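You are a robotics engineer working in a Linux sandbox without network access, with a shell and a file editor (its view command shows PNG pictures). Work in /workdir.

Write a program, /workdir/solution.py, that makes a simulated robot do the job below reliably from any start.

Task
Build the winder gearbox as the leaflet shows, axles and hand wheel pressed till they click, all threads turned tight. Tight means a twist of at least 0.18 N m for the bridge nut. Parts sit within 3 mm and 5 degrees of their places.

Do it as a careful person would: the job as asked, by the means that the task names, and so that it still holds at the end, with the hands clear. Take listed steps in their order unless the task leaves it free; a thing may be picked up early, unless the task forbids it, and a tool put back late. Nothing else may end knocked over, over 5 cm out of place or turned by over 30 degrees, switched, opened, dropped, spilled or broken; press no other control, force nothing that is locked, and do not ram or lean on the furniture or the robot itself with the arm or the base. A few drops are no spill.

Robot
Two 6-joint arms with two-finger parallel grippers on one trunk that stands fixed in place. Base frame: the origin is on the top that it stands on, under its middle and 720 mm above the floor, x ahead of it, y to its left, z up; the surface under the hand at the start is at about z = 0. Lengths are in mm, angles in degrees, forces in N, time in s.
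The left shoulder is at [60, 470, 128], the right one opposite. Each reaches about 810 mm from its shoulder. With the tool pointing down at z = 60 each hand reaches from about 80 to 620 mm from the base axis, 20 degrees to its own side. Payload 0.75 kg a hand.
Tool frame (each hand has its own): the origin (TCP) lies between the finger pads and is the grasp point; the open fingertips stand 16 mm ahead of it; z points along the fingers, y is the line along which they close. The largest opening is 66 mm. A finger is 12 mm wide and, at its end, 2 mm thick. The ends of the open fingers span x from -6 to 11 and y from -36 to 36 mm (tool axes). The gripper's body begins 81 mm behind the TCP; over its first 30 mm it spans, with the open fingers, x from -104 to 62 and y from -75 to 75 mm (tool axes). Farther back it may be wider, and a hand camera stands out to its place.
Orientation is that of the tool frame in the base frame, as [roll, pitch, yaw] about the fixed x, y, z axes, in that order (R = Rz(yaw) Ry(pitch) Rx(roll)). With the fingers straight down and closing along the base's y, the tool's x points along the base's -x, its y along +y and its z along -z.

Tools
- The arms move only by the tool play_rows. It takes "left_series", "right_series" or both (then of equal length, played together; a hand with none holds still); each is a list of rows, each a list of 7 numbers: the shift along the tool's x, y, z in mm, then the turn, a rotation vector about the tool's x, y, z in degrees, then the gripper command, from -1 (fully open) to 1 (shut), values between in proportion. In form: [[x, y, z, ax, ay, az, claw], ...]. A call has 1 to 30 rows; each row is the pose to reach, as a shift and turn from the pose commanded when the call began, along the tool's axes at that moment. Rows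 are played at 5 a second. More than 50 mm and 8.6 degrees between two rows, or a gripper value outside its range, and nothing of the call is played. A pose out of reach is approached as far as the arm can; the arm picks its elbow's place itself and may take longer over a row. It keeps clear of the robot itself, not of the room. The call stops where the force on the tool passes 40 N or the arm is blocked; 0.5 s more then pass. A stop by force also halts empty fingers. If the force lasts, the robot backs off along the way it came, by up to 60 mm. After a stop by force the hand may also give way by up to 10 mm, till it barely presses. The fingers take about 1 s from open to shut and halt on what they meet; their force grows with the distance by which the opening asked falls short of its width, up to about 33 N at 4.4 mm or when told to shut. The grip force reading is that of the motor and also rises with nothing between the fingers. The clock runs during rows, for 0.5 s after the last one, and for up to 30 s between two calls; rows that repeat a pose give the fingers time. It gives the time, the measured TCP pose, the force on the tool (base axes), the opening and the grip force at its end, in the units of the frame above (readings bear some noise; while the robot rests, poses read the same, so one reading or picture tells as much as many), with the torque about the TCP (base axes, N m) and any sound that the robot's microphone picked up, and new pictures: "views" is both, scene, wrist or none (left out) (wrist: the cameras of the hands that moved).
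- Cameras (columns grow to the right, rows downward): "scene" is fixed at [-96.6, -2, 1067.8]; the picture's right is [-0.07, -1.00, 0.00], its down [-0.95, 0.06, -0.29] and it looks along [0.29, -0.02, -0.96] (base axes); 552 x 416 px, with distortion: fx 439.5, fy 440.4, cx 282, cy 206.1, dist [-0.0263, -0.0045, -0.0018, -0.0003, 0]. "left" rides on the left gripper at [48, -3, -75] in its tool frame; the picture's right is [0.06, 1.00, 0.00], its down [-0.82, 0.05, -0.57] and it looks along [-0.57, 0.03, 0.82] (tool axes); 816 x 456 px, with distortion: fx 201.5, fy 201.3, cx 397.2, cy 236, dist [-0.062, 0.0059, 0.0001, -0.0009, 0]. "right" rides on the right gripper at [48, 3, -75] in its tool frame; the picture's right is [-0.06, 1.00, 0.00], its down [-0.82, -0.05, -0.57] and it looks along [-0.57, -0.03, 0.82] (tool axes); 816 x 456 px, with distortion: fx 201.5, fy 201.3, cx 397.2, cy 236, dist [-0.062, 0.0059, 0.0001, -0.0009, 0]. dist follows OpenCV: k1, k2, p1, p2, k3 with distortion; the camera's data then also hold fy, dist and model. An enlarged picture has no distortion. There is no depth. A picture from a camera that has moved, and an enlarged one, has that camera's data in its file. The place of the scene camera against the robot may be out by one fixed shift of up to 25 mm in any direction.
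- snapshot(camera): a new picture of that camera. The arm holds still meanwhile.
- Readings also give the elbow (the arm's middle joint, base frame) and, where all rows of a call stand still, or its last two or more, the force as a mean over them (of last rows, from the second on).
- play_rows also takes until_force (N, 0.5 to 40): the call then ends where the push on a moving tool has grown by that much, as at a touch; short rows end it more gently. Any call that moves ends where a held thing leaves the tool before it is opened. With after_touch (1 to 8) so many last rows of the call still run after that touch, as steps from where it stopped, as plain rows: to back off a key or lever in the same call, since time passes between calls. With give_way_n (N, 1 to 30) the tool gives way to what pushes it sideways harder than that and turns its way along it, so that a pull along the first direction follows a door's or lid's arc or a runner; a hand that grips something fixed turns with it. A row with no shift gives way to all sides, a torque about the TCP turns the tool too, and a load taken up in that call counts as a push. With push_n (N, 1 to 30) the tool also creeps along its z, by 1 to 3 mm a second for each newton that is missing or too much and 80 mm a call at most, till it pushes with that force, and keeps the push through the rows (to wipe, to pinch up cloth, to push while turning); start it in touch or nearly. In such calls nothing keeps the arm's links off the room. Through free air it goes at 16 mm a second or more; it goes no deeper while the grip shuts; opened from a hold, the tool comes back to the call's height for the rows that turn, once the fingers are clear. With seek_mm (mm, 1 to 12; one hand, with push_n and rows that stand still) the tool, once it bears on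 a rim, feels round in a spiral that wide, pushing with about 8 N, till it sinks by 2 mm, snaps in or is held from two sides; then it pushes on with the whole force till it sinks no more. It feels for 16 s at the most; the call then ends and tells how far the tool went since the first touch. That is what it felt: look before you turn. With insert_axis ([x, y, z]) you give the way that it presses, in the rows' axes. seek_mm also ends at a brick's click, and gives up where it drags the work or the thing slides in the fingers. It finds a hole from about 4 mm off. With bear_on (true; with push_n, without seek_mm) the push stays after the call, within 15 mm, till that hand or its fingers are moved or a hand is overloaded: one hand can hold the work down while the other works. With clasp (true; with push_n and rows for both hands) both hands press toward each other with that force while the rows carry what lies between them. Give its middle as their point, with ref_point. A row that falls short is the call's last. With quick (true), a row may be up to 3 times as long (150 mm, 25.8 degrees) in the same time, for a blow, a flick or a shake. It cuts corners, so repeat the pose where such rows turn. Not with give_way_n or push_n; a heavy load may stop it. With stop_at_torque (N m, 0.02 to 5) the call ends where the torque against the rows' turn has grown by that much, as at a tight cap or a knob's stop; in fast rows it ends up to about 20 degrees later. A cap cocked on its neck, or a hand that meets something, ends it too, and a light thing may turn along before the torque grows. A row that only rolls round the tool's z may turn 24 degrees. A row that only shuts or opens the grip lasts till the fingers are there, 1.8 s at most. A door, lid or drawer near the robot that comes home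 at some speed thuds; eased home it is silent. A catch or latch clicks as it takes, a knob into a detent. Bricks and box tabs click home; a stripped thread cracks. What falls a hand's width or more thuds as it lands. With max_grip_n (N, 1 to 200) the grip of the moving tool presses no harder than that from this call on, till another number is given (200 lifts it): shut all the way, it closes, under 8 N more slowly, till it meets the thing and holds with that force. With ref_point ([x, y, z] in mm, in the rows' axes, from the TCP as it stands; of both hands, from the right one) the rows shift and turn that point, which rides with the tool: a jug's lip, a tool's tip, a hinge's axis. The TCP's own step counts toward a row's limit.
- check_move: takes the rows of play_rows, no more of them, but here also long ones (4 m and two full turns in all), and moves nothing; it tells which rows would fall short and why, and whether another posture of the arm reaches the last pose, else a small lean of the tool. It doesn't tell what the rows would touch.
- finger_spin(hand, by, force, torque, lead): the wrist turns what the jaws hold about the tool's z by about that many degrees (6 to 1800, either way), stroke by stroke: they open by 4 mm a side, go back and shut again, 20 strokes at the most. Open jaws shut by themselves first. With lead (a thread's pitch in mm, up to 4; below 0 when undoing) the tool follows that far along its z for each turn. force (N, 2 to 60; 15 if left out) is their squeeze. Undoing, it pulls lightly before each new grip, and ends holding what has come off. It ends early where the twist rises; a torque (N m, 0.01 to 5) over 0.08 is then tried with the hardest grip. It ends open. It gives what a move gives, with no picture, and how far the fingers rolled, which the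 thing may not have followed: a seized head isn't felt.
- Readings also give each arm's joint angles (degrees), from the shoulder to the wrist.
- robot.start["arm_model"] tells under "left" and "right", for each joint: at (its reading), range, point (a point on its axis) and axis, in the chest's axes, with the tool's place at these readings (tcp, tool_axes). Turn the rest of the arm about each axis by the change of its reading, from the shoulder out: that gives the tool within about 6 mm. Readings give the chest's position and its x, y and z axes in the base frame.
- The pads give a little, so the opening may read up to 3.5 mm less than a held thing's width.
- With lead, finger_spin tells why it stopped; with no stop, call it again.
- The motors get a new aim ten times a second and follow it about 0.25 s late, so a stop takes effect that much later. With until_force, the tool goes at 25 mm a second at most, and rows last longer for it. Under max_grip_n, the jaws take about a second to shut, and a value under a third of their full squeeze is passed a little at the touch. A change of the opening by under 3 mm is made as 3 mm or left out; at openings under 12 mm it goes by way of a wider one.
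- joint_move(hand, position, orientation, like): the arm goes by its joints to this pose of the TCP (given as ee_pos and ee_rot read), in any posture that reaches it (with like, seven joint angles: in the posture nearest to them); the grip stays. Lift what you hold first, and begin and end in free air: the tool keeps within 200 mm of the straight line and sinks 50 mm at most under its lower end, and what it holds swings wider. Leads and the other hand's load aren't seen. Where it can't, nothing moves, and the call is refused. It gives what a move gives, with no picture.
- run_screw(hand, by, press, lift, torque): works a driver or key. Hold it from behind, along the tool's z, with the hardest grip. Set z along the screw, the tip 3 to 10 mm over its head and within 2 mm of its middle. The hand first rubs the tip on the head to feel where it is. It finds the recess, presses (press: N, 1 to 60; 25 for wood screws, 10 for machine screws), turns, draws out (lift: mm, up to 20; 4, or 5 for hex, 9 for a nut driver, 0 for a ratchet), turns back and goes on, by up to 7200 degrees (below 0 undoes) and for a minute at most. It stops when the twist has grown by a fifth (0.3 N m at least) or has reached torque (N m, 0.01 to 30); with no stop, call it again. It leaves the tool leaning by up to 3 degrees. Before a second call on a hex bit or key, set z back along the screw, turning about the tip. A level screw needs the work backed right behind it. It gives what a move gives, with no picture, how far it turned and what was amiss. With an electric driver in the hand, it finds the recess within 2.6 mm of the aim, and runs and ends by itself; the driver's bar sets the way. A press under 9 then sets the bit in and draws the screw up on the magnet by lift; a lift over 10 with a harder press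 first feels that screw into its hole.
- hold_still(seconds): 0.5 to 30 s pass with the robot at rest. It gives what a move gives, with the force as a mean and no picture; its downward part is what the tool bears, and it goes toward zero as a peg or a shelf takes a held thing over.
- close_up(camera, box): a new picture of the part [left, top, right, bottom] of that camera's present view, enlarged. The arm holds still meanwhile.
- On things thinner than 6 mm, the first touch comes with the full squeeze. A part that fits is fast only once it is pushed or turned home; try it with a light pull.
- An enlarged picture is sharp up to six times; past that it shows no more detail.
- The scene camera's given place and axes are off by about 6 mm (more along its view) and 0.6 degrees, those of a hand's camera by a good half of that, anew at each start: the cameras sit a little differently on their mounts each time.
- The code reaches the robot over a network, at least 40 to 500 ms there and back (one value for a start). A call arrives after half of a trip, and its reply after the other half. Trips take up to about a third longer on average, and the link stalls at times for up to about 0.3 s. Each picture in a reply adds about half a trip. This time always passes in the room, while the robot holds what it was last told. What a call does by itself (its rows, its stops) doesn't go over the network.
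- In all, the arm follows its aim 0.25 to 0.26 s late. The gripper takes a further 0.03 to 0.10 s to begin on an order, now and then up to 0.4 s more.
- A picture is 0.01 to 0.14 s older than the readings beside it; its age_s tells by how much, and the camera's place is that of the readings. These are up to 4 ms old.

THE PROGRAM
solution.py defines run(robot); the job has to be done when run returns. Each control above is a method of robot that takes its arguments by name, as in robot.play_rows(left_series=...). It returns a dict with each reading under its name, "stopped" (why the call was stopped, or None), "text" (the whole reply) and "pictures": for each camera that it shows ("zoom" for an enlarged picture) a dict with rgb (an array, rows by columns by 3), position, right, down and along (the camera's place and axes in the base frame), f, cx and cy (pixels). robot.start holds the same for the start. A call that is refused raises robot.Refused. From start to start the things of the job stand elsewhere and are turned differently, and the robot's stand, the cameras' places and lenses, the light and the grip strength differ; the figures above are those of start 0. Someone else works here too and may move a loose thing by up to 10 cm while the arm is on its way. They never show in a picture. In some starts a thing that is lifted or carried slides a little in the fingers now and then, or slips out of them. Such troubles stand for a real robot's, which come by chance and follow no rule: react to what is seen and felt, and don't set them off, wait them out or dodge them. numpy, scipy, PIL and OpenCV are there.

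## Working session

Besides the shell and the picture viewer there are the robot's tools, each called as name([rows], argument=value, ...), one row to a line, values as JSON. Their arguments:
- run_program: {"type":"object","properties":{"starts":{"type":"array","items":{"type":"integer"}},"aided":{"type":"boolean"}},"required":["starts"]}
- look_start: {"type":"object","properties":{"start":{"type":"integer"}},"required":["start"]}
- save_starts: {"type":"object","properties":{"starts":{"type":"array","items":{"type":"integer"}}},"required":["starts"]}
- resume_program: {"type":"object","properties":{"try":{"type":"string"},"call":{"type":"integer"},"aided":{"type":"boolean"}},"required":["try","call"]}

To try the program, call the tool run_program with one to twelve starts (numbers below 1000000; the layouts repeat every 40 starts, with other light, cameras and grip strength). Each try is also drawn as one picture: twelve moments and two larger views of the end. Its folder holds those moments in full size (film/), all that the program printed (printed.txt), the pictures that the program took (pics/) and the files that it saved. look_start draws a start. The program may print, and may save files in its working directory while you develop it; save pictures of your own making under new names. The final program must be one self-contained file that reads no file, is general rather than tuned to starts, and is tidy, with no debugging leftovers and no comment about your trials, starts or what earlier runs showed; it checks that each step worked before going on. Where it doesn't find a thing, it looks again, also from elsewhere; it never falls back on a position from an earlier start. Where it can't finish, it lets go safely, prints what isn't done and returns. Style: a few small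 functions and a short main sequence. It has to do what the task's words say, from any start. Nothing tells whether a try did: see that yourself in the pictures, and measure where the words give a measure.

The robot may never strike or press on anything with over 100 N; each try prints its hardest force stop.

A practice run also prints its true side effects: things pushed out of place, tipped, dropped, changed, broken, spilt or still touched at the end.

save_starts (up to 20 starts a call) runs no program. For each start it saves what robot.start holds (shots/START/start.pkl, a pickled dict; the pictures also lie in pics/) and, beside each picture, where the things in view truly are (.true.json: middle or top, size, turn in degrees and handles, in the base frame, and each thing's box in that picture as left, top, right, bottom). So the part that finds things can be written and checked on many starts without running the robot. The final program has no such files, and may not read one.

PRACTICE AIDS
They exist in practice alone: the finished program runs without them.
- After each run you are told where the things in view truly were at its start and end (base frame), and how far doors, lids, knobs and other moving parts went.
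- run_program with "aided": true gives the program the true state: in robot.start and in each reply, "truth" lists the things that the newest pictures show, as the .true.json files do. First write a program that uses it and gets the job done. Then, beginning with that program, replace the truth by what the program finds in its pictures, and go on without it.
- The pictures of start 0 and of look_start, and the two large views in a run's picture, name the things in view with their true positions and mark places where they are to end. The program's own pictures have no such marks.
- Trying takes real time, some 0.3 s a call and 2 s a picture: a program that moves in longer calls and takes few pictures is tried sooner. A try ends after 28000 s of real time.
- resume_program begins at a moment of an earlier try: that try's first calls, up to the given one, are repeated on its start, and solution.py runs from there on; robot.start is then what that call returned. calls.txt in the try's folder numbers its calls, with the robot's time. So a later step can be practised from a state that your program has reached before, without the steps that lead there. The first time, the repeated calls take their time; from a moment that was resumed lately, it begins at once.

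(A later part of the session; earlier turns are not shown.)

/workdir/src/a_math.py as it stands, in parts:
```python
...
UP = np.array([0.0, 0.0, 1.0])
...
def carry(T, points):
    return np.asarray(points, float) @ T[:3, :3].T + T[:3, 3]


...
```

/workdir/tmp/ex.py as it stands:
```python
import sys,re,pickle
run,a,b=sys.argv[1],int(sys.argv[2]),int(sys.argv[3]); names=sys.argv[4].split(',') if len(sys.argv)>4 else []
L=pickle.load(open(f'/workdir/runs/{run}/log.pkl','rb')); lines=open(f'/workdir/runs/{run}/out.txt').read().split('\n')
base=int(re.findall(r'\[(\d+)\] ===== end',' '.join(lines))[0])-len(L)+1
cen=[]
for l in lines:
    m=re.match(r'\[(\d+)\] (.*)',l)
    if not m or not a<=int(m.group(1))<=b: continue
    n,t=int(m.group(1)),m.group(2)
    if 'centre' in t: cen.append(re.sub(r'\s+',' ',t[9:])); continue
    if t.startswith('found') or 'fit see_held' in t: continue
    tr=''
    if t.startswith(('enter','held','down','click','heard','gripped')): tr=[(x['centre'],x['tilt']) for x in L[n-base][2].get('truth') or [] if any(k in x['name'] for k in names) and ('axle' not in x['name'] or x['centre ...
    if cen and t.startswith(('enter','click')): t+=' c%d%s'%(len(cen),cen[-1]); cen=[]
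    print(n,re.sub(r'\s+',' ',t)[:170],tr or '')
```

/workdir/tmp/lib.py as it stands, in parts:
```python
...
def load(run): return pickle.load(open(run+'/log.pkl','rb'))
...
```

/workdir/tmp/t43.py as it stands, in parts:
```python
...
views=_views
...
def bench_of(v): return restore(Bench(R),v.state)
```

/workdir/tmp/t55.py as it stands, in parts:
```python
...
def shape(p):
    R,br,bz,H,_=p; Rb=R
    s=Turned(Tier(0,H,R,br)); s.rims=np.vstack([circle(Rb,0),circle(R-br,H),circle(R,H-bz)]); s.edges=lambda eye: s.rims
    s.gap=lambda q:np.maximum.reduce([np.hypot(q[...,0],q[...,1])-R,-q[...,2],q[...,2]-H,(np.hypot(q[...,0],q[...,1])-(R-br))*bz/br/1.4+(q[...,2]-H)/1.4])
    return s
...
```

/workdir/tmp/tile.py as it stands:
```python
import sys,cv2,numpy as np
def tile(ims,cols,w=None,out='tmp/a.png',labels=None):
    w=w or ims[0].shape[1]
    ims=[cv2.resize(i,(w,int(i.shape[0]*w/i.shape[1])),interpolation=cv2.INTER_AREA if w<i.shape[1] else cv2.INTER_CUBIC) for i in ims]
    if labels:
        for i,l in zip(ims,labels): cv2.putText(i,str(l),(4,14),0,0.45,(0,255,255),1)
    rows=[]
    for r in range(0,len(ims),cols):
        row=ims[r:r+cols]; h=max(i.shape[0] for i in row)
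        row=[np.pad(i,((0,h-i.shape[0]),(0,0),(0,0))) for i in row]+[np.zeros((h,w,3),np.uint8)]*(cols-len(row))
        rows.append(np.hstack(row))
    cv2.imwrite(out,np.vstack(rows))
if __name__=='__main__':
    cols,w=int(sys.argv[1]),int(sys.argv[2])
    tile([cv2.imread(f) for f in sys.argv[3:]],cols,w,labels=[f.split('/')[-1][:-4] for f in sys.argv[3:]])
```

```bash
cd /workdir; python3 tmp/ex.py 048_start1 79 356 axle,bed | grep -v "  bear\| bear\| ease" | cut -c1-230
```

```text
79  fit locate 170 0.56 [-0.1 0.02 0.3 -0. ] 
79 confirm [250.66 288.52 3.66] 
79 ===== Step(name='axle', x=72.7, z=6.0, entry=16.0) t 215.80 
79 move axle [364.53 305.03 6. ] 0.88 left (0, 120, 120) False 
81  fit locate 101 0.93 [-0.52 0. 0.05 -0. ] 
83  fit locate 100 0.89 [-0.51 0.27 0.25 0.01] 
85 gripped 4.60 [-0.51 -0.01 25.64] [([309.0, -28.0, 39.0], 0)]
90 held 0.55 0.69 [-0.15 3.69 -0.03] [ 5.2 -0.11 -2.39] [([309.0, -28.0, 39.0], 0), ([308.0, 10.0, 66.0], 0)]
90  fit see_bed 291 0.94 [0.32 0.7 0.32 0.15] 
90  bed 0.91 
97 enter [ 0.61 0.66 10.28 0.25 0.27] F [-3.2, 6.4, 7.7] w 4.60 c6[-0.42 0.38] [([309.0, -28.0, 39.0], 0), ([312.0, 6.0, 48.0], 4)]
98 coax [ 0.64 0.6 10.21 0.4 -0. ] F [0.5, -1.0, 7.3] w 4.60 
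99 coax [ 0.72 0.61 10.26 0.48 -0.3 ] F [-0.4, 0.8, 6.8] w 4.60 
101 coax [ 0.34 0.73 10.56 0.48 -0.3 ] F [4.0, -8.7, 12.2] w 4.60 
102 coax [ 0.55 0.63 10.49 0.64 -0.57] F [-1.2, 0.4, 6.8] w 4.60 
104 held 0.65 0.65 [ 0.04 0.01 -0.01] [-0.09 -0.14 0.01] [([309.0, -28.0, 39.0], 0), ([310.0, 7.0, 67.0], 4)]
104  fit see_bed 310 0.95 [ 0.33 -0.28 -0.16 0.04] 
104  bed 0.93 
114 enter [ 0.2 1.41 10.25 0.31 0.61] F [-6.0, 11.7, 6.3] w 4.60 c8[0.84 0.01] [([309.0, -28.0, 39.0], 0), ([312.0, 7.0, 48.0], 3)]
115 coax [0.96 1.66 9.99 0.47 0.34] F [4.4, -7.5, 11.3] w 4.60 
116 coax [ 1.19 1.67 10.42 0.51 0.14] F [-3.4, 6.6, 5.4] w 4.60 
118 coax [ 0.75 1.6 10.22 0.52 0.14] F [5.4, -8.2, 11.6] w 4.60 
119 coax [ 0.98 1.61 10.12 0.63 0.06] F [1.9, -5.7, 9.4] w 4.60 
121 held 0.43 0.66 [-0.09 -1.2 0.01] [-3.53 0.3 0.44] [([309.0, -28.0, 39.0], 0), ([310.0, 8.0, 66.0], 1)]
121  fit see_bed 308 0.96 [-0.09 -0.06 -0.12 0.01] 
121  bed 0.94 
131 enter [0.31 0.86 5.6 0.16 0.14] F [-1.6, 2.6, 2.4] w 4.60 c8[ 1.25 -0.03] [([309.0, -28.0, 39.0], 0), ([310.0, 9.0, 44.0], 0)]
134 move axle [316.42 0.36 6.07] 0.88 right (0, 240, 240) True 
137  fit locate 113 0.71 [ 0.33 0.11 -0.1 -0.01] 
139  fit locate 112 0.74 [-0.01 -0.06 0.04 0. ] 
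141 gripped 4.60 [ 1.83 0.5 24.84] [([309.0, -28.0, 39.0], 0), ([310.0, 9.0, 39.0], 1)]
143 ===== held t 328.70 
146 held 0.54 0.54 [ 0.11 -0.01 -0. ] [ 0.04 -0.06 -0.05] [([309.0, -28.0, 39.0], 0), ([309.0, -101.0, 68.0], 0)]
146  fit see_bed 359 0.81 [-0.64 -0.45 -0.3 -0.18] 
146  bed 0.84 
152 enter [ 0.51 -0.61 4.3 -0.71 -1.2 ] F [-2.2, -3.5, 1.6] w 4.60 c5[ 0.06 -0.22] [([309.0, -28.0, 39.0], 0), ([307.0, -100.0, 43.0], 1)]
153 down [-0.14 0.25 0.28 0.13 -0.19] F [5.0, 11.8, -0.7] w 4.60 [([309.0, -28.0, 39.0], 0), ([308.0, -100.0, 39.0], 1)]
156 heard: snap [([309.0, -28.0, 39.0], 0)]
156 click 1 10.52 [-1.3, -1.9, 11.3] [-0.68 -0.97 23.31] [([309.0, -28.0, 39.0], 0)]
160  fit see_bed 501 0.79 [ 0.26 -0.1 -0.16 -0.05] 
160  bed 0.79 
160 seated 0.65 
160 ===== Step(name='axle', x=36.35, z=6.0, entry=16.0) t 356.50 
160 move axle [375.38 268.61 6. ] 3.53 left (16, 150, 120) True 
163  fit locate 101 0.89 [-0.58 -0.08 0.04 -0. ] 
165  fit locate 101 0.82 [-0.49 -0.11 0.18 -0.01] 
167 gripped 4.60 [-0.05 0.08 27.74] [([309.0, -28.0, 39.0], 0)]
169 ===== held t 375.90 
172 held 0.54 0.54 [-0.88 2.66 0.29] [-3.14 0.71 7.35] [([309.0, -28.0, 39.0], 0), ([307.0, -61.0, 69.0], 0)]
172  fit see_bed 361 0.80 [ 0.54 2.18 0.25 -0.06] 
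172  bed 0.93 
174 enter [-0.75 -0.05 5.09 -0.78 0.79] F [-2.5, 5.8, 1.1] w 4.60 c1[ 0.38 -0.12] [([309.0, -28.0, 39.0], 0), ([305.0, -57.0, 51.0], 2)]
175 down [-0.77 0.47 2.16 0.21 -0.33] F [7.1, -11.9, 1.6] w 4.60 [([309.0, -28.0, 39.0], 0), ([305.0, -56.0, 48.0], 3)]
180 click 0 13.08 [0.8, -0.6, 13.7] [-3.95 7.99 33.6 ] [([309.0, -28.0, 39.0], 0), ([304.0, -55.0, 48.0], 7)]
184  fit see_bed 552 0.62 [ 0.04 -0.61 -0.15 0.03] 
184  bed 0.77 
184 seated 0.21 
184 TROUBLE the axle is not on its seat 
211  fit locate 192 0.54 [ 0.01 -0.02 0.3 -0. ] 
213  fit locate 193 0.74 [0.39 0.16 0.46 0. ] 
213 confirm [222.73 91.19 0.57] 
215  fit locate 180 0.62 [-0.15 0.49 0.38 -0. ] 
217  fit locate 181 0.61 [-0.43 -0.16 0.38 -0. ] 
217 confirm [170.03 175.77 1.2 ] 
219  fit locate 168 0.52 [0.2 0.12 0.22 0. ] 
221  fit locate 170 0.56 [0.28 0.05 0.24 0. ] 
221 confirm [250.52 288.34 3.05] 
221 ===== Step(name='axle', x=36.35, z=6.0, entry=16.0) t 496.50 
221 move axle [383.36 231.75 6. ] 3.62 left (16, 150, 120) True 
223  fit locate 101 0.72 [-0.18 0.12 -0.01 0. ] 
225  fit locate 101 0.86 [-0.88 -0.4 0.15 -0.01] 
227 gripped 4.60 [-0.84 0.19 26.61] [([309.0, -28.0, 39.0], 0)]
229 ===== held t 511.50 
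232 held 0.61 0.61 [-0.02 0.06 0.01] [-0.61 -0.08 -0.34] [([309.0, -28.0, 39.0], 0), ([308.0, -63.0, 69.0], 1)]
232  fit see_bed 359 0.87 [-0.13 0.41 0.07 -0.05] 
232  bed 0.94 
234 enter [-0.08 0.32 8.71 -0.3 0.51] F [-1.9, 5.6, 5.1] w 4.60 c1[ 0.33 -0.04] [([309.0, -28.0, 39.0], 0), ([308.0, -63.0, 48.0], 0)]
235 coax [ 1.01 1.23 8.51 -0.09 0.29] F [4.3, -8.5, 8.8] w 4.60 
236 coax [ 2.12 1.71 6.99 0.24 -0.22] F [1.5, -2.9, 4.6] w 4.60 
238 coax [-0.88 -1.03 0.9 -0.64 0.47] F [-2.3, 6.6, 2.7] w 4.60 
239 down [-0.72 -1.2 0.49 0.04 0.28] F [6.8, -13.1, 1.2] w 4.60 [([309.0, -28.0, 39.0], 0), ([306.0, -62.0, 40.0], 6)]
245 click 0 13.57 [4.4, -7.4, 16.1] [ 0.26 1.04 26.1 ] [([309.0, -28.0, 39.0], 0), ([307.0, -62.0, 40.0], 6)]
249  fit see_bed 561 0.73 [ 0.31 -0.28 -0.17 -0. ] 
249  bed 0.88 
249 seated 0.77 
249 ===== click t 545.60 
249 press axle 36.35 right 240 
252  fit see_bed 514 0.84 [-0.96 -1.53 0.02 0.08] 
252  bed 0.80 
260 heard: snap [([309.0, -28.0, 39.0], 0)]
260 click 1 9.21 [-4.7, -5.5, 8.4] [-0.23 -0.12 -0.56] c3[-0.23 -0.24] [([309.0, -28.0, 39.0], 0)]
260 pressed [0.21 0.13 0.56] 
262 ===== Step(name='axle', x=0.0, z=6.0, entry=16.0) t 575.40 
262 move axle [393.83 195.23 6. ] 2.21 left (8, 120, 120) True 
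265  fit locate 100 0.91 [ 0.23 0.36 0.11 -0.01] 
267  fit locate 101 0.88 [-0.35 0.09 0.19 -0.02] 
269 gripped 4.60 [-0.87 -0.19 25.66] [([309.0, -28.0, 39.0], 0)]
271 ===== held t 594.50 
274 held 0.62 0.62 [-0.03 0.05 0. ] [-0.17 -0.05 -0.11] [([309.0, -28.0, 39.0], 0), ([307.0, -26.0, 67.0], 0)]
274  fit see_bed 272 0.91 [0.58 1.36 0.43 0.02] 
274  bed 0.97 
284 enter [ 0.75 -0.04 4.51 -0.48 0.77] F [-6.3, 12.3, 0.2] w 4.60 c8[-0.69 0.54] [([309.0, -28.0, 39.0], 0), ([309.0, -28.0, 45.0], 1)]
285 down [ 0.66 0.13 -1.43 0. -0.04] F [9.0, -16.0, -1.3] w 4.60 [([309.0, -28.0, 39.0], 0), ([309.0, -27.0, 39.0], 1)]
290 heard: snap [([309.0, -28.0, 39.0], 0)]
290 click 1 10.73 [-3.8, 7.2, 10.2] [-0.43 0.58 24.86] [([309.0, -28.0, 39.0], 0)]
294  fit see_bed 433 0.80 [ 0.41 -0.34 -0.28 0.03] 
294  bed 0.87 
294 seated 0.83 
294 ===== Step(name='axle', x=-36.35, z=6.0, entry=16.0) t 630.60 
294 move axle [404.31 158.7 6. ] 1.62 left (0, 90, 90) True 
296  fit locate 101 0.82 [-0.42 0.1 0.13 -0.02] 
298  fit locate 101 0.79 [0.25 0.44 0.18 0.01] 
300 gripped 4.60 [ 0.08 0.46 26.69] [([309.0, -28.0, 39.0], 0)]
302 ===== held t 645.90 
305 held 0.53 0.59 [ 0.43 -0.41 0.01] [ 3.11 -0.52 -9.01] [([309.0, -28.0, 39.0], 0)]
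305  fit see_bed 310 0.86 [-0.05 -0.36 0.31 0.07] 
305  bed 0.84 
309 enter [ 2.18 0.63 17.29 -0.28 -0.08] F [-7.4, 10.8, 11.3] w 4.60 c3[ 0.08 -0.05] [([309.0, -28.0, 39.0], 0)]
310 coax [ 2.35 0.55 17.14 -0.27 -0.39] F [-3.8, 5.5, 7.1] w 4.60 
311 coax [ 2.26 0.54 17.08 -0.23 -0.61] F [4.5, -7.9, 11.2] w 4.60 
313 coax [ 2.61 0.57 17.12 -0.28 -0.81] F [0.7, -1.2, 10.7] w 4.60 
314 coax [ 2.76 0.44 16.97 -0.18 -1.15] F [1.3, -0.5, 8.0] w 4.60 
316 held 0.58 0.58 [-0.09 0.1 -0.02] [-0.34 -0.09 -0.14] [([309.0, -28.0, 39.0], 0)]
316  fit see_bed 357 0.83 [ 0.04 -0.05 -0.25 -0.03] 
316  bed 0.80 
321 enter [ 2.45 0.56 17.51 0.32 -0.49] F [-6.6, 11.9, 12.4] w 4.60 c4[0.41 0.26] [([309.0, -28.0, 39.0], 0)]
322 coax [ 2.84 0.52 17.38 0.33 -0.81] F [-4.1, 9.2, 6.0] w 4.60 
323 coax [ 3.36 0.36 17.26 0.32 -1.23] F [-0.9, 2.7, 8.9] w 4.60 
325 coax [ 3.8 0.5 17.12 0.13 -1.48] F [1.2, -1.1, 10.4] w 4.60 
326 coax [ 4.66 0.45 17.11 0.12 -1.89] F [-2.0, 3.5, 9.1] w 4.60 
328 held 0.56 0.56 [-0.14 -0.01 -0.01] [ 0.01 -0. 0.08] [([309.0, -28.0, 39.0], 0)]
328  fit see_bed 343 0.87 [-0.02 -0.04 0.1 0. ] 
328  bed 0.80 
331 enter [-1.11 0.18 7.94 -0.01 -0.11] F [2.4, -4.5, 6.9] w 4.60 c2[0.4 0.18] [([309.0, -28.0, 39.0], 0)]
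332 heard: snap [([309.0, -28.0, 39.0], 0)]
332 coax [-1.91 0.27 6.83 0.08 -0.14] F [3.7, -7.8, 10.6] w 4.60 
333 coax [-1.91 0.27 6.83 0.08 -0.14] F [1.0, -3.3, 9.3] w 4.60 
335 coax [-2.14 0.34 6.95 -0.14 -0.17] F [-2.4, 5.9, 9.9] w 4.60 
336 coax [-2.01 0.33 6.89 -0.2 -0.36] F [-3.4, 7.8, 6.6] w 4.60 
338 held 0.36 0.46 [ 0.28 -3.35 -0. ] [-7.05 0.23 -9.13] [([308.0, -29.0, 51.0], 6), ([307.0, -101.0, 43.0], 6), ([308.0, -65.0, 46.0], 6), ([308.0, -29.0, 50.0], 6)]
338  fit see_bed 296 0.28 [-0.08 -0.25 -0. -0.25] 
338  fit see_bed 299 0.21 [0.01 0.42 0.05 0.06] 
338  bed 0.37 
338 SLIP? the bed is not where it was 4.60 
338 TROUBLE the bed is not where it was 
351 ===== Step(name='axle', x=-36.35, z=6.0, entry=16.0) t 738.90 
351 ===== held t 738.90 
353 heard: pop [([265.0, 467.0, 83.0], 22), ([332.0, 468.0, 55.0], 22), ([298.0, 468.0, 69.0], 22), ([264.0, 467.0, 82.0], 22)]
355 held 0.51 0.51 [0.05 0.02 0.01] [-0.02 0.04 0. ] [([265.0, 467.0, 83.0], 22), ([332.0, 468.0, 55.0], 22), ([298.0, 468.0, 69.0], 22), ([264.0, 467.0, 82.0], 22)]
355  fit see_bed 209 0.11 [ 0.04 -0.15 -0.05 -0.05] 
355  fit see_bed 269 0.14 [ 0.26 -0.53 0.01 -0.09] 
355  bed 0.07 
355 SLIP? the bed is not where it was 4.60 
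355 TROUBLE the bed is not where it was 
```

```bash
cd /workdir/runs/048_start1; python3 /workdir/tmp/tile.py 2 800 m090_held.jpg m172_held.jpg m305_held.jpg m274_held.jpg; cd /workdir; grep -h -B0 "^\[[0-9]*\] held" runs/048_start*/out.txt | wc -l
```

```text
353
```

View /workdir/tmp/a.png

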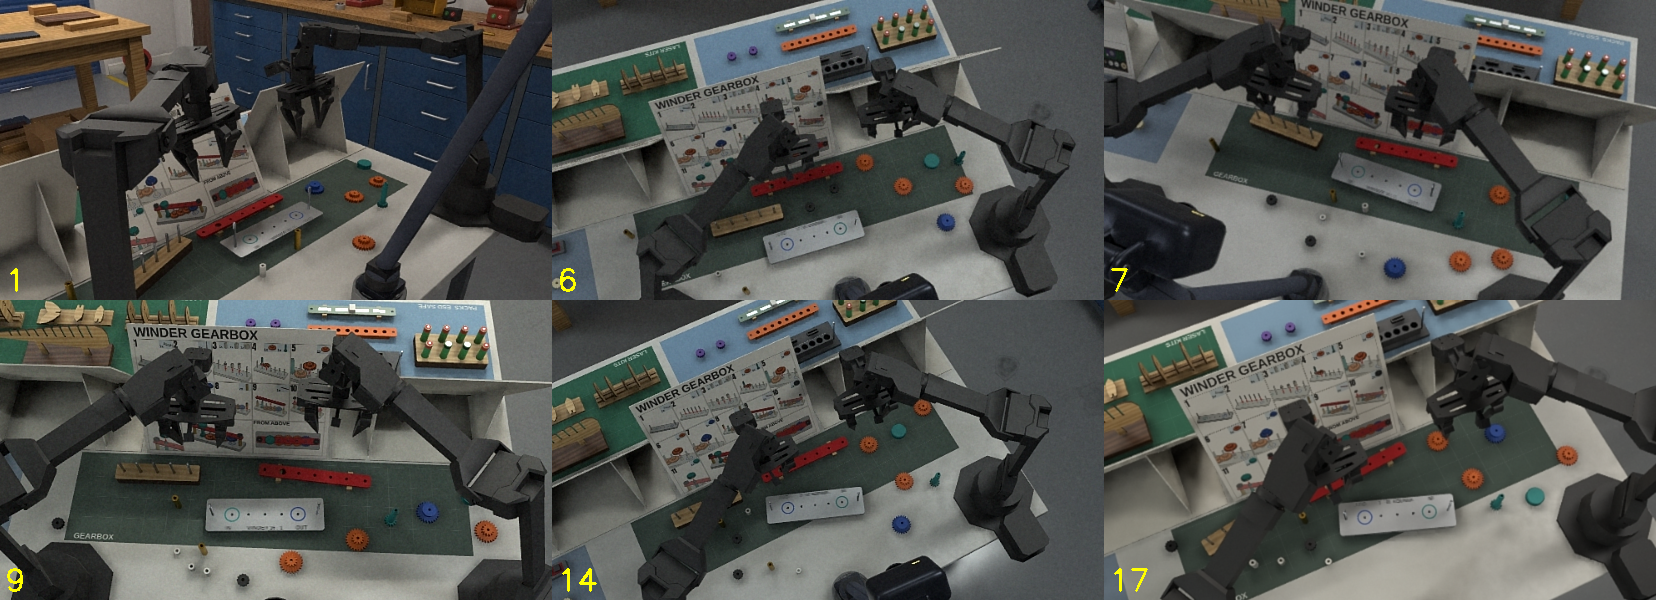

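```bash
cd /workdir; R=runs/048_start1; python3 tmp/tile.py 2 800 $R/m090_held.jpg $R/m172_held.jpg $R/m305_held.jpg $R/m274_held.jpg; cat tmp/t43.py; cat tmp/off.py
```

```text
exec(open('/workdir/tmp/off.py').read())
_views=views
for f in ('d_arm','e_cal','f_plan','g_find','h_job'): exec(open(f'/workdir/src/{f}.py').read())
exec(open('/workdir/src/dev.py').read().split('_fit, _look')[0])
views=_views
class R: start={}
def bench_of(v): return restore(Bench(R),v.state)
import sys,pickle,glob,time
for f in ('a_math','b_shapes','c_vision'): exec(open(f'/workdir/src/{f}.py').read())
sys.path.insert(0,'/workdir/tmp'); from tile import tile
np.set_printoptions(suppress=True, linewidth=200, precision=2)
def ee(r,n): return pose(r[n+'_ee_pos'],Rotation.from_euler('xyz',r[n+'_ee_rot'],degrees=True).as_rotvec(degrees=True))
def setfault(v,fault):
    v.tool=tool_at(v.q+fault[:6],v.side); v.T=v.tool@twist(fault[6:])@MOUNT[v.side]; v.fingers=Thing('fingers',v.tool,shape=Fingers(v.width))
def zooms(run,faults=None):
    L=pickle.load(open(f'/workdir/runs/{run}/log.pkl','rb')); out=[]
    for i,(n,k,r) in enumerate(L):
        if n=='close_up' and k['camera']!='scene':
            nm=k['camera']; side=1 if nm=='left' else -1
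            v=View(r['pictures']['zoom'],None,None); v.side=side; v.i=i; v.q=joints_for(ee(last,nm),side); v.width=last[nm+'_gripper_width']; v.truth=r.get('truth')
            setfault(v,faults[side] if faults else np.zeros(12)); out.append(v)
        elif 'left_ee_pos' in r: last=r
    return out
def draw(v,pts,col=(0,0,255),im=None,gamma=.7):
    if im is None: im=(255*((v.rgb[...,::-1]-8)/255)**gamma).astype(np.uint8).copy()
    for u in v.pixels(pts[:,:3]): cv2.circle(im,(int(u[0]*8),int(u[1]*8)),7,col,-1,cv2.LINE_AA,3)
    return im
TRUTH=pickle.load(open('/workdir/tmp/allt.pkl','rb'))
def views(run):
    V=pickle.load(open(f'/workdir/runs/{run}/views.pkl','rb')); F=sorted(glob.glob(f'/workdir/runs/{run}/pics/*zoom*.png'),key=lambda f:int(f.split('/')[-1].split('_')[0]))[-len(V):]; out=[]
    for d,f in zip(V,F):
        v=View(dict(rgb=cv2.imread(f)[...,::-1],f=d['f'][0],fy=d['f'][1],cx=d['centre'][0],cy=d['centre'][1]),d['T'],Thing('fingers',d['tool'],shape=Fingers(d['width'])))
        v.__dict__.update({k:d[k] for k in ('n','who','side','q','state','truth','tool')}); v.file=f; yield v
```

View /workdir/tmp/a.png

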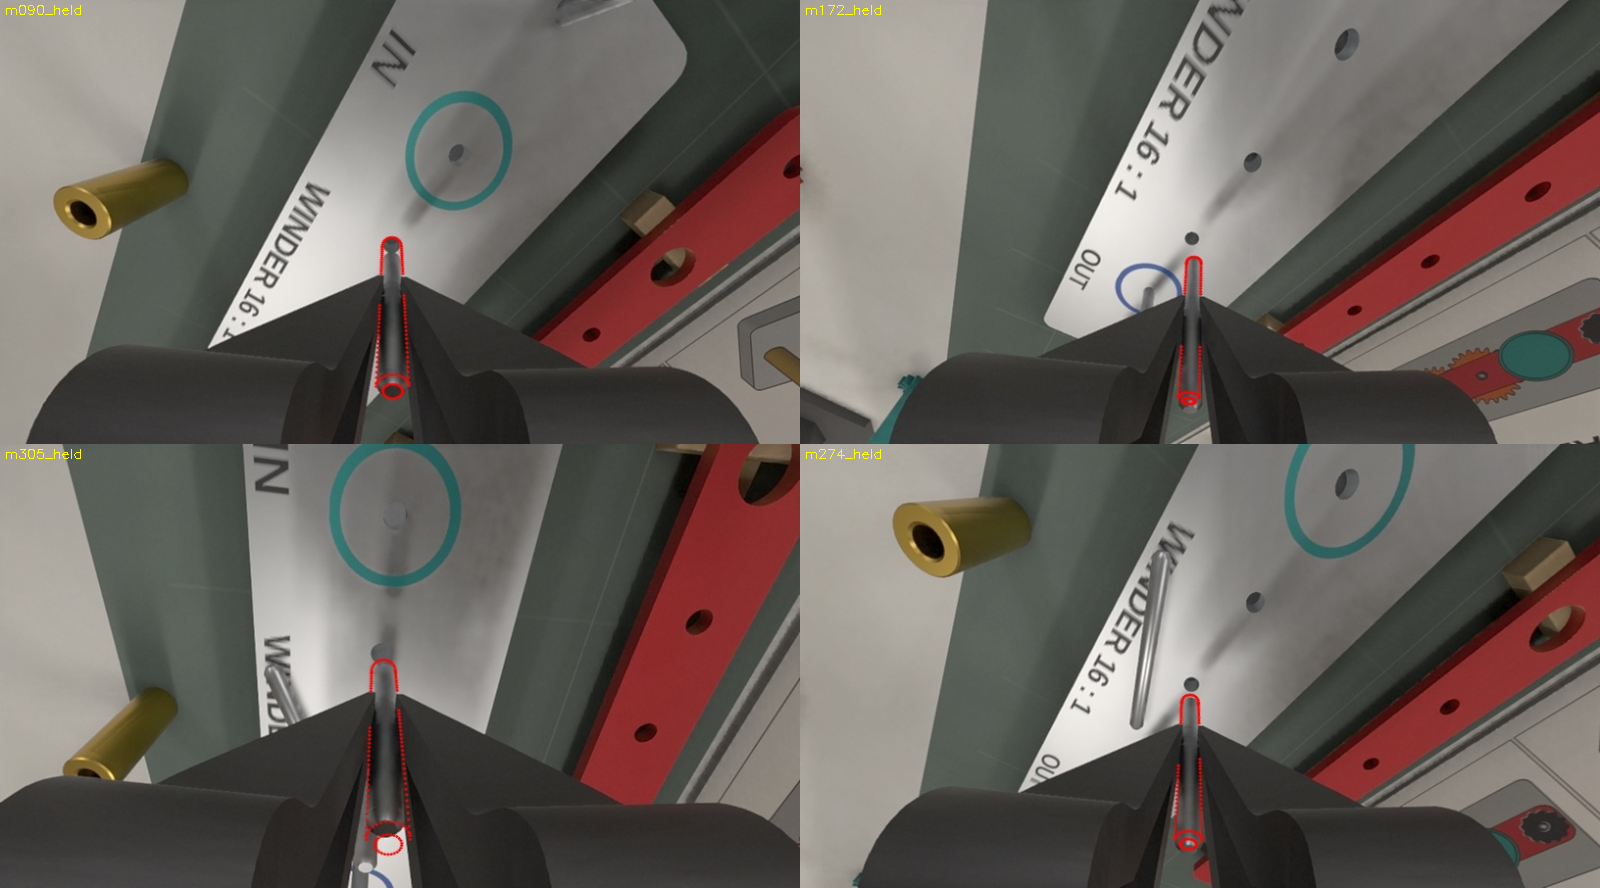

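```bash
cd /workdir; cat > tmp/t60.py <<'EOF'
exec(open('/workdir/tmp/t43.py').read())
import re,sys
TN={'axle':'gear axle','nut':'bridge nut','bridge':'gearbox bridge'}
rows=[]
for run in sorted(glob.glob('/workdir/runs/%s*'%sys.argv[1])):
    run=run.split('/')[-1]; out=open(f'/workdir/runs/{run}/out.txt').read()
    V=pickle.load(open(f'/workdir/runs/{run}/views.pkl','rb'))
    class v: pass
    for d in V:
        if d['who'] not in('line_up','set_down','enter'): continue
        v.state=d['state']; b=bench_of(v)
        part=[t for t in b.things if t.base in b.arms][0]; T=d['tool']@part.at
        tr=[t for t in d['truth'] or [] if t['name']==TN.get(part.name,part.name)]; tb=[t for t in d['truth'] or [] if t['name']=='gearbox bed']
        m=re.search(r'\[%d\] held (\S+) (\S+) \[(.*?)\] \[(.*?)\]'%d['n'],out)
        if not m: continue
        s0,s1=float(m[1]),float(m[2]); rot=np.array(m[3].split(),float); mv=np.array(m[4].split(),float)
        err=tilt=None
        if tr and tb:
            c=carry(T,UP*part.shape.height/2)-carry(b.bed.T,UP*39)
            t=min(tr,key=lambda t:norm(np.array(t['centre'])-tb[0]['centre']-c)); e=np.array(t['centre'])-tb[0]['centre']-c
            if norm(e)<30: err=e@d['tool'][:3,:3]; tilt=t['tilt']
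        rows.append((run,d['n'],part.name,s0,s1,rot,mv,err,tilt))
        if norm(mv)>1.5 or norm(rot[:2])>1.5 or s0<0.5 or (tilt or 0)>2: print(run[4:],d['n'],d['who'],part.name,s0,s1,'rot',rot[:2],'mv',mv,'true',None if err is None else err.round(1),tilt)
for n in {r[2] for r in rows}: print(n,np.percentile([r[3] for r in rows if r[2]==n],[0,10,50,90]),sum(r[2]==n for r in rows))
EOF
python3 tmp/t60.py 048 | cut -c1-170
```

```text
start1 90 line_up axle 0.55 0.69 rot [-0.15  3.69] mv [ 5.2  -0.11 -2.39] true [ 2.4 -1.5 -1.3] 0
start1 104 line_up axle 0.65 0.65 rot [0.04 0.01] mv [-0.09 -0.14  0.01] true [-1.4 -0.2 -0.5] 4
start1 121 line_up axle 0.43 0.66 rot [-0.09 -1.2 ] mv [-3.53  0.3   0.44] true [-1.5 -0.4 -0.3] 1
start1 172 line_up axle 0.54 0.54 rot [-0.88  2.66] mv [-3.14  0.71  7.35] true [ 2.1 -0.3 -2.2] 0
start1 305 line_up axle 0.53 0.59 rot [ 0.43 -0.41] mv [ 3.11 -0.52 -9.01] true None None
start1 338 line_up axle 0.36 0.46 rot [ 0.28 -3.35] mv [-7.05  0.23 -9.13] true None None
start1 389 line_up axle 0.49 0.49 rot [0.01 0.  ] mv [-0.02 -0.03  0.04] true None None
start1 406 line_up axle 0.47 0.47 rot [-0.05 -0.02] mv [-0.03 -0.08  0.03] true None None
start1 411 set_down axle 0.45 0.45 rot [-0.    0.01] mv [ 0.   -0.01  0.01] true None None
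start2 97 line_up axle 0.57 0.62 rot [ 0.   -0.15] mv [-1.72  0.18  2.83] true [-0.5 -4.2  2.4] 0
start2 121 line_up axle 0.5 0.61 rot [0.02 0.06] mv [-4.48 -0.02  2.23] true [-3.2  0.9  0.1] 0
start2 570 line_up pillar 0.83 0.83 rot [0.11 0.05] mv [-0.24 -0.15 -0.19] true [ 0.9 -0.9  1.1] 4
start2 644 line_up bridge 0.56 0.87 rot [ 0.13 -0.24] mv [-1.69 -0.27 -2.66] true [-1.   1.2 -2.9] 0
start2 667 line_up nut 0.34 0.49 rot [-0.23 -0.61] mv [ 1.46 -0.29 -5.16] true None None
start2 842 line_up nut 0.54 0.62 rot [-0.26 -0.29] mv [-3.75  0.38  6.58] true None None
start4 110 line_up axle 0.35 0.35 rot [-0.06  0.03] mv [0.32 0.08 0.01] true None None
start4 133 line_up axle 0.51 0.52 rot [-0.33 -0.24] mv [-1.88  0.17  8.28] true [ 1.1  0.1 -1. ] 1
start4 200 line_up axle 0.49 0.53 rot [-0.15 -0.16] mv [-2.46  0.13  9.23] true [ 1.6 -0.4 -1.3] 1
start4 268 line_up axle 0.53 0.56 rot [0.02 2.99] mv [ 3.31 -0.07 -0.85] true [ 0.9 -1.1 -1.4] 1
start5 78 line_up axle 0.55 0.75 rot [-0.07  0.02] mv [-3.56  0.11  0.63] true [-2.6  1.8 -1.6] 0
start5 424 line_up double gear 0.26 0.31 rot [-0.  -3.2] mv [-0.36  0.11  0.71] true [ 0.6 -0.5  0.3] 0
start5 542 line_up output gear 0.34 0.4 rot [-0.23  2.79] mv [1.13 0.07 1.21] true [ 0.7 -0.6  1.4] 0
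start6 80 line_up axle 0.49 0.49 rot [0.19 0.05] mv [-0.16 -0.07 -0.14] true None None
start6 200 line_up short spacer 0.32 0.5 rot [-0.08  0.32] mv [-3.85  0.09  5.83] true [-0.7 -0.1  0. ] 0
start6 676 line_up nut 0.37 0.5 rot [-0.1  -0.57] mv [ 3.35 -0.31 -6.46] true None None
start6 690 line_up nut 0.29 0.4 rot [0.19 3.21] mv [-4.48  0.13  6.28] true None None
start6 705 line_up nut 0.43 0.43 rot [ 0.04 -0.01] mv [ 0.16 -0.1   0.12] true None None
start6 717 line_up nut 0.45 0.53 rot [ 0.28 14.31] mv [2.05 0.23 1.43] true None None
start7 182 line_up axle 0.47 0.58 rot [ 0.32 -0.35] mv [-2.66 -0.12 -0.87] true [-1.3  2.  -1. ] 0
start7 589 line_up double gear 0.5 0.5 rot [-0.01  0.02] mv [-0.13  0.01 -0.24] true [-0.5 -0.8 -0.4] 4
start7 728 line_up pillar 0.82 0.84 rot [-0.34 -0.25] mv [ 0.52  0.31 -3.2 ] true [ 0.4  2.1 -1.3] 0
start7 839 line_up nut 0.26 0.69 rot [ 0.05 -0.79] mv [-1.66  0.05 -0.5 ] true None None
start8 78 line_up axle 0.45 0.55 rot [-0.24  0.07] mv [-3.44  0.17  2.05] true [-0.8 -0.9  0.4] 0
start8 111 line_up axle 0.24 0.56 rot [-0.15  0.02] mv [-5.54  0.    0.31] true [-3.8 -0.7 -1.9] 1
start8 874 line_up nut 0.75 0.77 rot [ 0.08 -0.46] mv [-1.89 -0.09  2.99] true None None
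input gear [0.6  0.67 0.74 0.77] 12
double gear [0.26 0.53 0.58 0.61] 16
medium spacer [0.78 0.79 0.83 0.84] 5
short spacer [0.32 0.46 0.68 0.7 ] 5
hand wheel [0.86 0.87 0.89 0.98] 13
nut [0.26 0.43 0.62 0.89] 41
axle [0.24 0.45 0.56 0.67] 49
output gear [0.34 0.54 0.68 0.74] 7
pillar [0.82 0.83 0.88 0.93] 16
bridge [0.56 0.72 0.96 1.  ] 5
long spacer [0.81 0.82 0.88 0.93] 8
```

```bash
cd /workdir; python3 tmp/ex.py 048_start2 655 890 nut | grep -v "  bear\| bear\| ease\|fit see_bed\|coax" | cut -c1-170; python3 tmp/ex.py 048_start8 732 921 nut | grep -v "  bear\| bear\| ease\|fit see_bed\|coax" | cut -c1-170
```

```text
655  bed 0.72 
655 seated 0.85 
655 ===== Step(name='nut', x=-115.0, z=70, entry=81) t 1311.50 
655 move nut [342.28 455.62 0. ] 0.00 left (0, 180, 120) True 
658  fit locate 77 0.71 [0.07 0.06 0.35 0.68] 
660  fit locate 77 0.84 [ 0.41 -0.06 0.55 -0.75] 
662 gripped 25.20 [-3.91 1.63 6.33] 
664 ===== held t 1330.60 
667 held 0.34 0.49 [-0.23 -0.61 0.77] [ 1.46 -0.29 -5.16] 
667  bed 0.81 
670 enter [ 1.28 0.14 14.49 -0.39 0.3 ] F [-4.7, 6.1, 13.3] w 24.60 c2[ 0.14 -0.49] 
677 held 0.57 0.57 [-0. -0.03 -0.35] [ 0.06 -0.03 -0.1 ] 
677  bed 0.79 
679 enter [ 0.18 0.54 14.72 0.34 0.58] F [-5.6, 8.0, 12.6] w 24.60 c1[-0.3 -0.5] 
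686 held 0.58 0.58 [ 0.01 -0.03 -0.62] [ 0.06 -0.03 -0.07] 
686  bed 0.80 
689 enter [-0.03 0.61 14.84 0.17 0.27] F [-5.6, 7.5, 10.7] w 24.60 c2[ 0.09 -0.1 ] 
696 held 0.60 0.60 [ 0. -0.02 -0.39] [ 0.04 -0.03 -0.08] 
696  bed 0.80 
698 enter [ 2.56 0.24 14.76 0.23 0.11] F [-4.5, 7.2, 13.0] w 24.60 c1[-0.09 0.21] 
705 held 0.59 0.59 [ 0.01 0. -0.57] [-0.03 -0.01 -0.04] 
705  bed 0.81 
715 enter [ 1.6 0.96 14.62 -0.19 0.32] F [-3.9, 6.6, 11.4] w 24.60 c8[ 0.18 -0.92] 
722 held 0.62 0.62 [ 0. 0. -0.12] [-0.01 0.02 -0.02] 
722  bed 0.81 
725 enter [ 1.78 -1.25 14.73 0.32 -0.04] F [-3.2, 4.7, 12.8] w 24.60 c2[-0.26 0.27] 
732 held 0.59 0.59 [-0.01 -0.01 0.53] [ 0.05 0.02 -0.03] 
732  bed 0.83 
742 enter [-2.04 0.7 12.47 -0.23 0.22] F [-5.7, 7.7, 9.7] w 24.60 c8[-0.72 -0.73] 
749 held 0.56 0.56 [-0.02 -0.06 0.8 ] [ 0.64 -0.02 0.35] 
749  bed 0.83 
752 enter [ 3.56 0.23 14.53 0.34 0.42] F [-3.8, 6.9, 13.7] w 24.60 c2[-0.41 -0.3 ] 
757 SLIP? the nut does not go on 24.60 
757 TROUBLE the nut does not go on 
770 ===== Step(name='nut', x=-115.0, z=70, entry=81) t 1506.10 
770 ===== held t 1506.10 
774 held 0.61 0.61 [-0.03 -0.01 1.47] [0.11 0.02 0.03] 
774  bed 0.87 
776 enter [ 0.66 -0.14 14.2 -0.08 0.43] F [-4.2, 6.1, 11.0] w 24.60 c1[-0.2 -0.49] 
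783 held 0.58 0.58 [-0.01 -0. 0.87] [0.05 0.01 0.03] 
783  bed 0.81 
785 enter [ 0.42 -0.65 14.3 -0.02 0.31] F [-3.5, 4.4, 11.5] w 24.60 c1[ 0.23 -0.18] 
792 held 0.57 0.57 [-0.04 0.01 1.94] [-0.05 -0.06 -0.05] 
792  bed 0.84 
794 enter [ 0.46 -0.28 14.21 0.11 0.02] F [-3.7, 5.5, 12.3] w 24.60 c1[ 0.46 -0.14] 
801 held 0.53 0.53 [-0.02 0. 0.99] [-0.03 0.01 -0.07] 
801  bed 0.84 
803 enter [ 2.52 -0.39 14.31 0.15 0.34] F [-5.2, 7.4, 12.3] w 24.60 c1[ 0.28 -0.2 ] 
810 held 0.59 0.59 [-0.03 -0. 1.35] [ 0.07 0.03 -0. ] 
810  bed 0.83 
813 enter [ 1.49 1.73 14.35 -0.34 0.66] F [-2.4, 5.0, 14.5] w 24.60 c2[-0.03 -0.47] 
820 held 0.60 0.60 [-0. 0.01 0.42] [0.02 0.02 0.05] 
820  bed 0.82 
823 enter [ 1.14 -2.1 13.97 0.25 0.08] F [-5.3, 7.0, 13.4] w 24.60 c2[0.1 0.3] 
830 held 0.61 0.61 [-0. 0.02 0.19] [-0.05 -0.01 -0.02] 
830  bed 0.80 
835 enter [-2.55 0.14 12.05 0. 0.45] F [-6.5, 7.9, 10.0] w 24.60 c4[ 0.02 -0.29] 
842 held 0.54 0.62 [-0.26 -0.29 2.32] [-3.75 0.38 6.58] 
842  bed 0.79 
844 enter [ 1.81 -0.15 5.42 0.25 1.28] F [-0.5, 0.6, 5.6] w 24.60 c1[ 0.1 -0.55] 
846 turned 154.20 [-1.62 1.14 0.33] [-0.9, 0.2, -1.0] 0.17 
851 turned 453.06 [-1.73 1.72 1.23] [3.9, -6.1, 1.8] 0.11 
856 turned 752.18 [-2.11 2.18 1.42] [-1.0, 0.8, 0.3] 0.10 
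861 turned 1051.19 [-2.15 2.19 2.21] [2.0, -3.8, 1.3] 0.11 
866 turned 1350.15 [-2.56 2.66 2.9 ] [-0.1, 1.6, -0.4] 0.08 
871 turned 1649.51 [-2.46 2.51 3.49] [2.8, -4.1, 2.1] 0.11 
876 turned 1949.20 [-2.77 2.69 4.37] [1.4, -1.3, -0.4] 0.17 
881 STOP stopped in row 23 (left hand): the torque grew by the amount asked; the commanded pose is now the measured one 
883 tight 2168.44 0.40 [0.17 0.11 0.1 0.11 0.08 0.11 0.17] [-1.43 2.85 4.73] 
887  bed 0.79 
887 seated 0.71 
887 ===== Step(name='nut', x=115.0, z=70, entry=81) t 1767.30 
887 move nut [ 94.63 208.49 0. ] 0.00 left (0, 105, 105) False 
890  fit locate 77 0.64 [ 0.25 0.14 0.19 -0.33] 
732  bed 0.80 
732 seated 0.81 
732 ===== Step(name='nut', x=115.0, z=70, entry=81) t 1561.20 
732 move nut [234.76 199.64 0. ] 0.00 left (0, 120, 105) False 
735  fit locate 77 0.66 [-0.17 0.37 0.39 1.13] 
737  fit locate 77 0.78 [ 0.14 0.06 0.65 -0.6 ] 
739 gripped 24.60 [-0.99 3.24 5.91] 
744 held 0.87 0.87 [-0. 0.04 0.51] [-0.68 0.06 -0.56] 
749 move nut [195. 0. 0.] 0.00 right (0, 255, 240) True 
752  fit locate 77 0.65 [0.36 0.08 0.34 0.19] 
754  fit locate 77 0.71 [ 0. 0.05 0.53 -1.04] 
756 gripped 24.60 [-0.59 -3.11 7.01] 
758 ===== held t 1620.20 
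761 held 0.89 0.89 [-0. -0.02 0.89] [ 0.02 -0.04 -0.03] 
761  bed 0.72 
771 enter [ 1.67 0.13 9.71 -0.51 -0.23] F [-5.1, -7.8, 6.3] w 24.60 c8[ 0.88 -0.61] 
778 held 0.89 0.89 [ 0. -0.02 0.14] [-0.02 -0.02 -0.07] 
778  bed 0.75 
784 enter [ 0.31 -0.1 8.68 -1.17 -0.08] F [-4.5, -7.5, 5.2] w 24.60 c5[0.38 0.35] 
791 held 0.62 0.62 [-0.02 -0.06 1.1 ] [ 0.58 -0.15 0.36] 
791  bed 0.74 
795 enter [-0.05 -1.44 8.4 -0.98 -0.13] F [-4.2, -6.7, 3.8] w 24.60 c3[ 0.19 -0.27] 
802 held 0.82 0.82 [-0.01 -0.04 3.9 ] [0.31 0.02 0.21] 
802  bed 0.73 
807 enter [ 0.58 1.75 10.14 -0.69 -0.2 ] F [-4.5, -7.4, 6.7] w 24.60 c4[0.13 0.53] 
814 held 0.87 0.87 [-0.01 -0. 1.15] [-0.05 0.02 -0. ] 
814  bed 0.72 
816 enter [-0.74 -0.56 9.39 -1.25 0.06] F [-4.1, -5.0, 6.7] w 24.60 c1[0.3 0.33] 
823 held 0.83 0.83 [ 0.01 -0.1 -0.08] [1.07 0.02 0.57] 
823  bed 0.74 
833 enter [ 0.66 -1.71 9.08 -1.24 0.05] F [-5.9, -9.6, 5.1] w 24.60 c8[-0.54 0.6 ] 
840 held 0.77 0.77 [ 0.01 0. -0.37] [-0.06 0.01 -0.02] 
840  bed 0.77 
842 enter [-0.28 -2.62 9.31 -1.17 0.2 ] F [-5.1, -8.6, 5.4] w 24.60 c1[ 0.44 -0. ] 
849 held 0.76 0.76 [0.01 0.02 0.24] [-0.06 0.02 0.01] 
849  bed 0.75 
852 enter [ 1.14 1.82 11.74 -0.67 -0.22] F [-4.9, -9.5, 9.9] w 24.60 c2[ 0.51 -0.17] 
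857 SLIP? the nut does not go on 24.60 
857 TROUBLE the nut does not go on 
870 ===== Step(name='nut', x=115.0, z=70, entry=81) t 1815.30 
870 ===== held t 1815.30 
874 held 0.75 0.77 [ 0.08 -0.46 0.02] [-1.89 -0.09 2.99] 
874  bed 0.67 
880 enter [-0.26 -1.18 6.66 -1.21 -0.32] F [-2.8, -3.4, 5.0] w 24.60 c5[ 0.31 -0.39] 
882 turned 152.65 [-0.96 0.37 0.3 ] [1.0, 1.8, -0.1] 0.17 
887 turned 451.47 [-1.06 0.65 0.68] [0.9, 1.9, 0.4] 0.15 
892 turned 750.32 [-1.62 0.71 1.25] [0.0, -0.5, -0.4] 0.12 
897 turned 1049.35 [-1.44 0.48 2.07] [2.4, 2.3, 1.6] 0.18 
902 turned 1348.13 [-1.73 0.63 2.65] [-1.9, -4.2, -0.2] 0.17 
907 turned 1647.29 [-1.74 0.86 3.35] [-2.9, -4.3, 0.3] 0.12 
912 turned 1946.23 [-0.87 0.22 4. ] [1.3, 1.9, 0.9] 0.15 
917 STOP stopped in row 24 (right hand): the held thing left the tool; the commanded pose is now the measured one 
917 SLIP? stopped in row 24 (right hand): the held thing left the tool; the commanded pose is now the measured one 0.00 
921  bed 0.72 
921 seated 0.65 
921 ===== Step(name='hand wheel', x=-72.7, z=75, entry=83) t 1987.80 
921 move hand wheel [ 300.64 -522.47 0. ] 0.00 right (0, 165, 255) False 
```

```bash
cd /workdir; for a in "2 69 100" "2 600 625" "5 530 712"; do set -- $a; python3 tmp/ex.py 048_start$1 $2 $3 bed | grep -v "  bear\| bear\| ease\|coax\|fit locate\|confirm" | cut -c1-150; echo; done; grep -h "  bed " runs/048_start[25678]/out.txt | awk '{print $NF}' | sort -n | awk '{a[NR]=$1} END{for(i=1;i<=30;i++) printf a[i]" "; print "median",a[int(NR/2)],NR}'
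```

```text
69 ===== Step(name='axle', x=72.7, z=6.0, entry=16.0) t 198.20 
69 move axle [406.39 348.59 6. ] 4.95 left (24, 135, 105) True 
75 gripped 4.50 [ 0.36 -1.2 26.27] [([293.0, 2.0, 39.0], 0)]
77 ===== held t 214.70 
80 held 0.66 0.66 [ 0.02 -0.01 -0.01] [ 0.06 -0.13 0.15] [([293.0, 2.0, 39.0], 0)]
80  fit see_bed 288 0.05 [ 0.02 0.16 -0.01 0.05] 
80  fit see_bed 284 0.09 [ 0.23 -0.7 0.02 0. ] 
80  bed 0.05 
80 SLIP? the bed is not where it was 4.50 
80 TROUBLE the bed is not where it was 
93 ===== Step(name='axle', x=72.7, z=6.0, entry=16.0) t 252.90 
93 ===== held t 252.90 
97 held 0.57 0.62 [ 0. -0.15 -0. ] [-1.72 0.18 2.83] [([293.0, 2.0, 39.0], 0)]
97  fit see_bed 282 0.13 [-0.69 1.32 -0.03 0.07] 
97  fit see_bed 300 0.90 [-0.08 -0.66 0.34 0.09] 
97  bed 0.91 

604 gripped 12.30 [ 0.44 0.81 36.16] [([292.0, 5.0, 39.0], 0)]
606 ===== held t 1221.20 
609 held 0.87 0.87 [ 0.03 0.07 -0. ] [-0.3 -0.06 -0.15] [([292.0, 5.0, 39.0], 0)]
609  fit see_bed 335 0.53 [ 0.36 0.21 -0.01 -0.07] 
609  fit see_bed 335 0.53 [ 0.36 0.21 -0.01 -0.07] 
609  bed 0.45 
609 SLIP? the bed is not where it was 12.30 
609 TROUBLE the bed is not where it was 
622 ===== Step(name='pillar', x=115.0, z=16, entry=78) t 1253.70 
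622 ===== held t 1253.70 

530 ===== Step(name='output gear', x=72.7, z=43, entry=70) t 975.80 
530 move output gear [ 355.16 -416.83 0. ] 0.20 right (0, 240, 240) True 
537 gripped 28.30 [-1.36 0.19 13.09] [([277.0, 23.0, 39.0], 0)]
539 ===== held t 991.00 
542 held 0.34 0.40 [-0.23 2.79 1.4 ] [1.13 0.07 1.21] [([277.0, 23.0, 39.0], 0)]
542  fit see_bed 441 0.76 [-0.35 -0.21 0.05 0.14] 
542  bed 0.75 
551 enter [-1.22 -1.18 21.1 -1.12 1.29] F [-3.7, -9.9, -0.5] w 28.30 c8[ 0.03 -0.02] [([277.0, 23.0, 39.0], 0)]
552 down [-0.08 0.56 6.03 0.23 -0.39] F [1.6, 2.0, 13.9] w 28.30 [([277.0, 23.0, 39.0], 0)]
553 heard: pop [([277.0, 23.0, 39.0], 0)]
553 3 [ 0.29 -0.16 6.28 0.29 -0.24] F [-5.0, -8.0, 1.8] w 28.30 
554 6 [ 0.23 0.28 6.47 0.21 -0.14] F [-5.7, -11.2, 1.4] w 28.30 
555 9 [ 0.67 -0.28 6.34 0.25 0.11] F [-0.5, -0.8, 5.3] w 28.30 
556 12 [ 0.92 -0.37 5.34 0.16 -0.02] F [2.5, 3.4, 6.3] w 28.30 
557 heard: pop [([277.0, 23.0, 39.0], 0)]
557 15 [ 0.89 -0.9 5.09 -0.08 -0.07] F [-0.4, -2.7, 4.4] w 28.30 
558 9 [-0.12 0.38 2.9 0.03 -0.23] F [1.8, 0.1, 3.6] w 28.30 
562  fit see_bed 786 0.36 [-0.05 0.35 -0.05 -0.03] 
562  fit see_bed 787 0.36 [ 0.17 -0.62 -0.05 -0.03] 
562  bed 0.40 
562 TROUBLE the bed is not where it was 
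587 ===== click t 1067.20 
587 press axle 72.70 right 240 
589  fit see_bed 555 0.46 [-0.05 0.04 -0.01 0. ] 
589  fit see_bed 553 0.47 [ 0.18 -0.88 0. -0.01] 
589  bed 0.51 
597 heard: snap [([277.0, 23.0, 39.0], 0)]
597 click 1 13.85 [0.6, 1.8, 13.7] [-0.95 -1.79 -1.15] c1[0.09 0.4 ] [([277.0, 23.0, 39.0], 0)]
597 pressed [ 2. -0.07 1.19] 
599 press axle 72.70 right 240 
601  fit see_bed 584 0.60 [ 0.02 -0.06 -0.13 -0.01] 
601  fit see_bed 584 0.60 [ 0.02 -0.06 -0.13 -0.01] 
601  bed 0.59 
615 click 0 27.08 [0.4, -1.6, 27.9] [-0.6 -0.31 -1.29] c3[-0.1 0.16] [([277.0, 23.0, 39.0], 0)]
615 pressed [0.54 0.37 1.3 ] 
616 heard: pop [([277.0, 23.0, 39.0], 0)]
621 heard: snap [([277.0, 23.0, 39.0], 0)]
621 click 1 6.37 [-2.3, -6.6, 2.9] [-0.76 -1.45 -0.54] c1[-0.22 -0.39] [([277.0, 23.0, 39.0], 0)]
621 pressed [ 1.62 -0.06 0.57] 
623 press axle 36.35 right 240 
625  fit see_bed 503 0.52 [ 0.16 0.03 -0.02 -0.07] 
625  fit see_bed 521 0.27 [-0.78 -0.4 -0.09 -0.05] 
625  bed 0.44 
625 TROUBLE the bed is not where it was 
650 ===== click t 1184.20 
650 press axle 72.70 right 240 
652  fit see_bed 555 0.07 [-0.13 0.1 -0. -0.03] 
652  fit see_bed 514 0.13 [ 0.42 -0.19 0.01 -0.04] 
652  bed 0.09 
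652 TROUBLE the bed is not where it was 
677 ===== click t 1265.40 
677 press axle 72.70 right 240 
679  fit see_bed 545 0.11 [ 0.07 -0.13 0.02 -0.02] 
679  fit see_bed 549 0.17 [0.28 0.16 0. 0.06] 
679  bed 0.13 
679 TROUBLE the bed is not where it was 
704 ===== click t 1348.00 
704 press axle 72.70 right 240 
706  fit see_bed 542 0.53 [-0.98 -0.59 -0.1 0. ] 
706  fit see_bed 542 0.52 [-0.01 -0.37 -0.1 0.01] 
706  bed 0.60 

0.05 0.09 0.13 0.40 0.44 0.45 0.47 0.47 0.48 0.49 0.50 0.51 0.52 0.52 0.53 0.55 0.55 0.55 0.56 0.56 0.56 0.56 0.57 0.57 0.58 0.59 0.60 0.60 0.61 0.61 median 0.74 294
```

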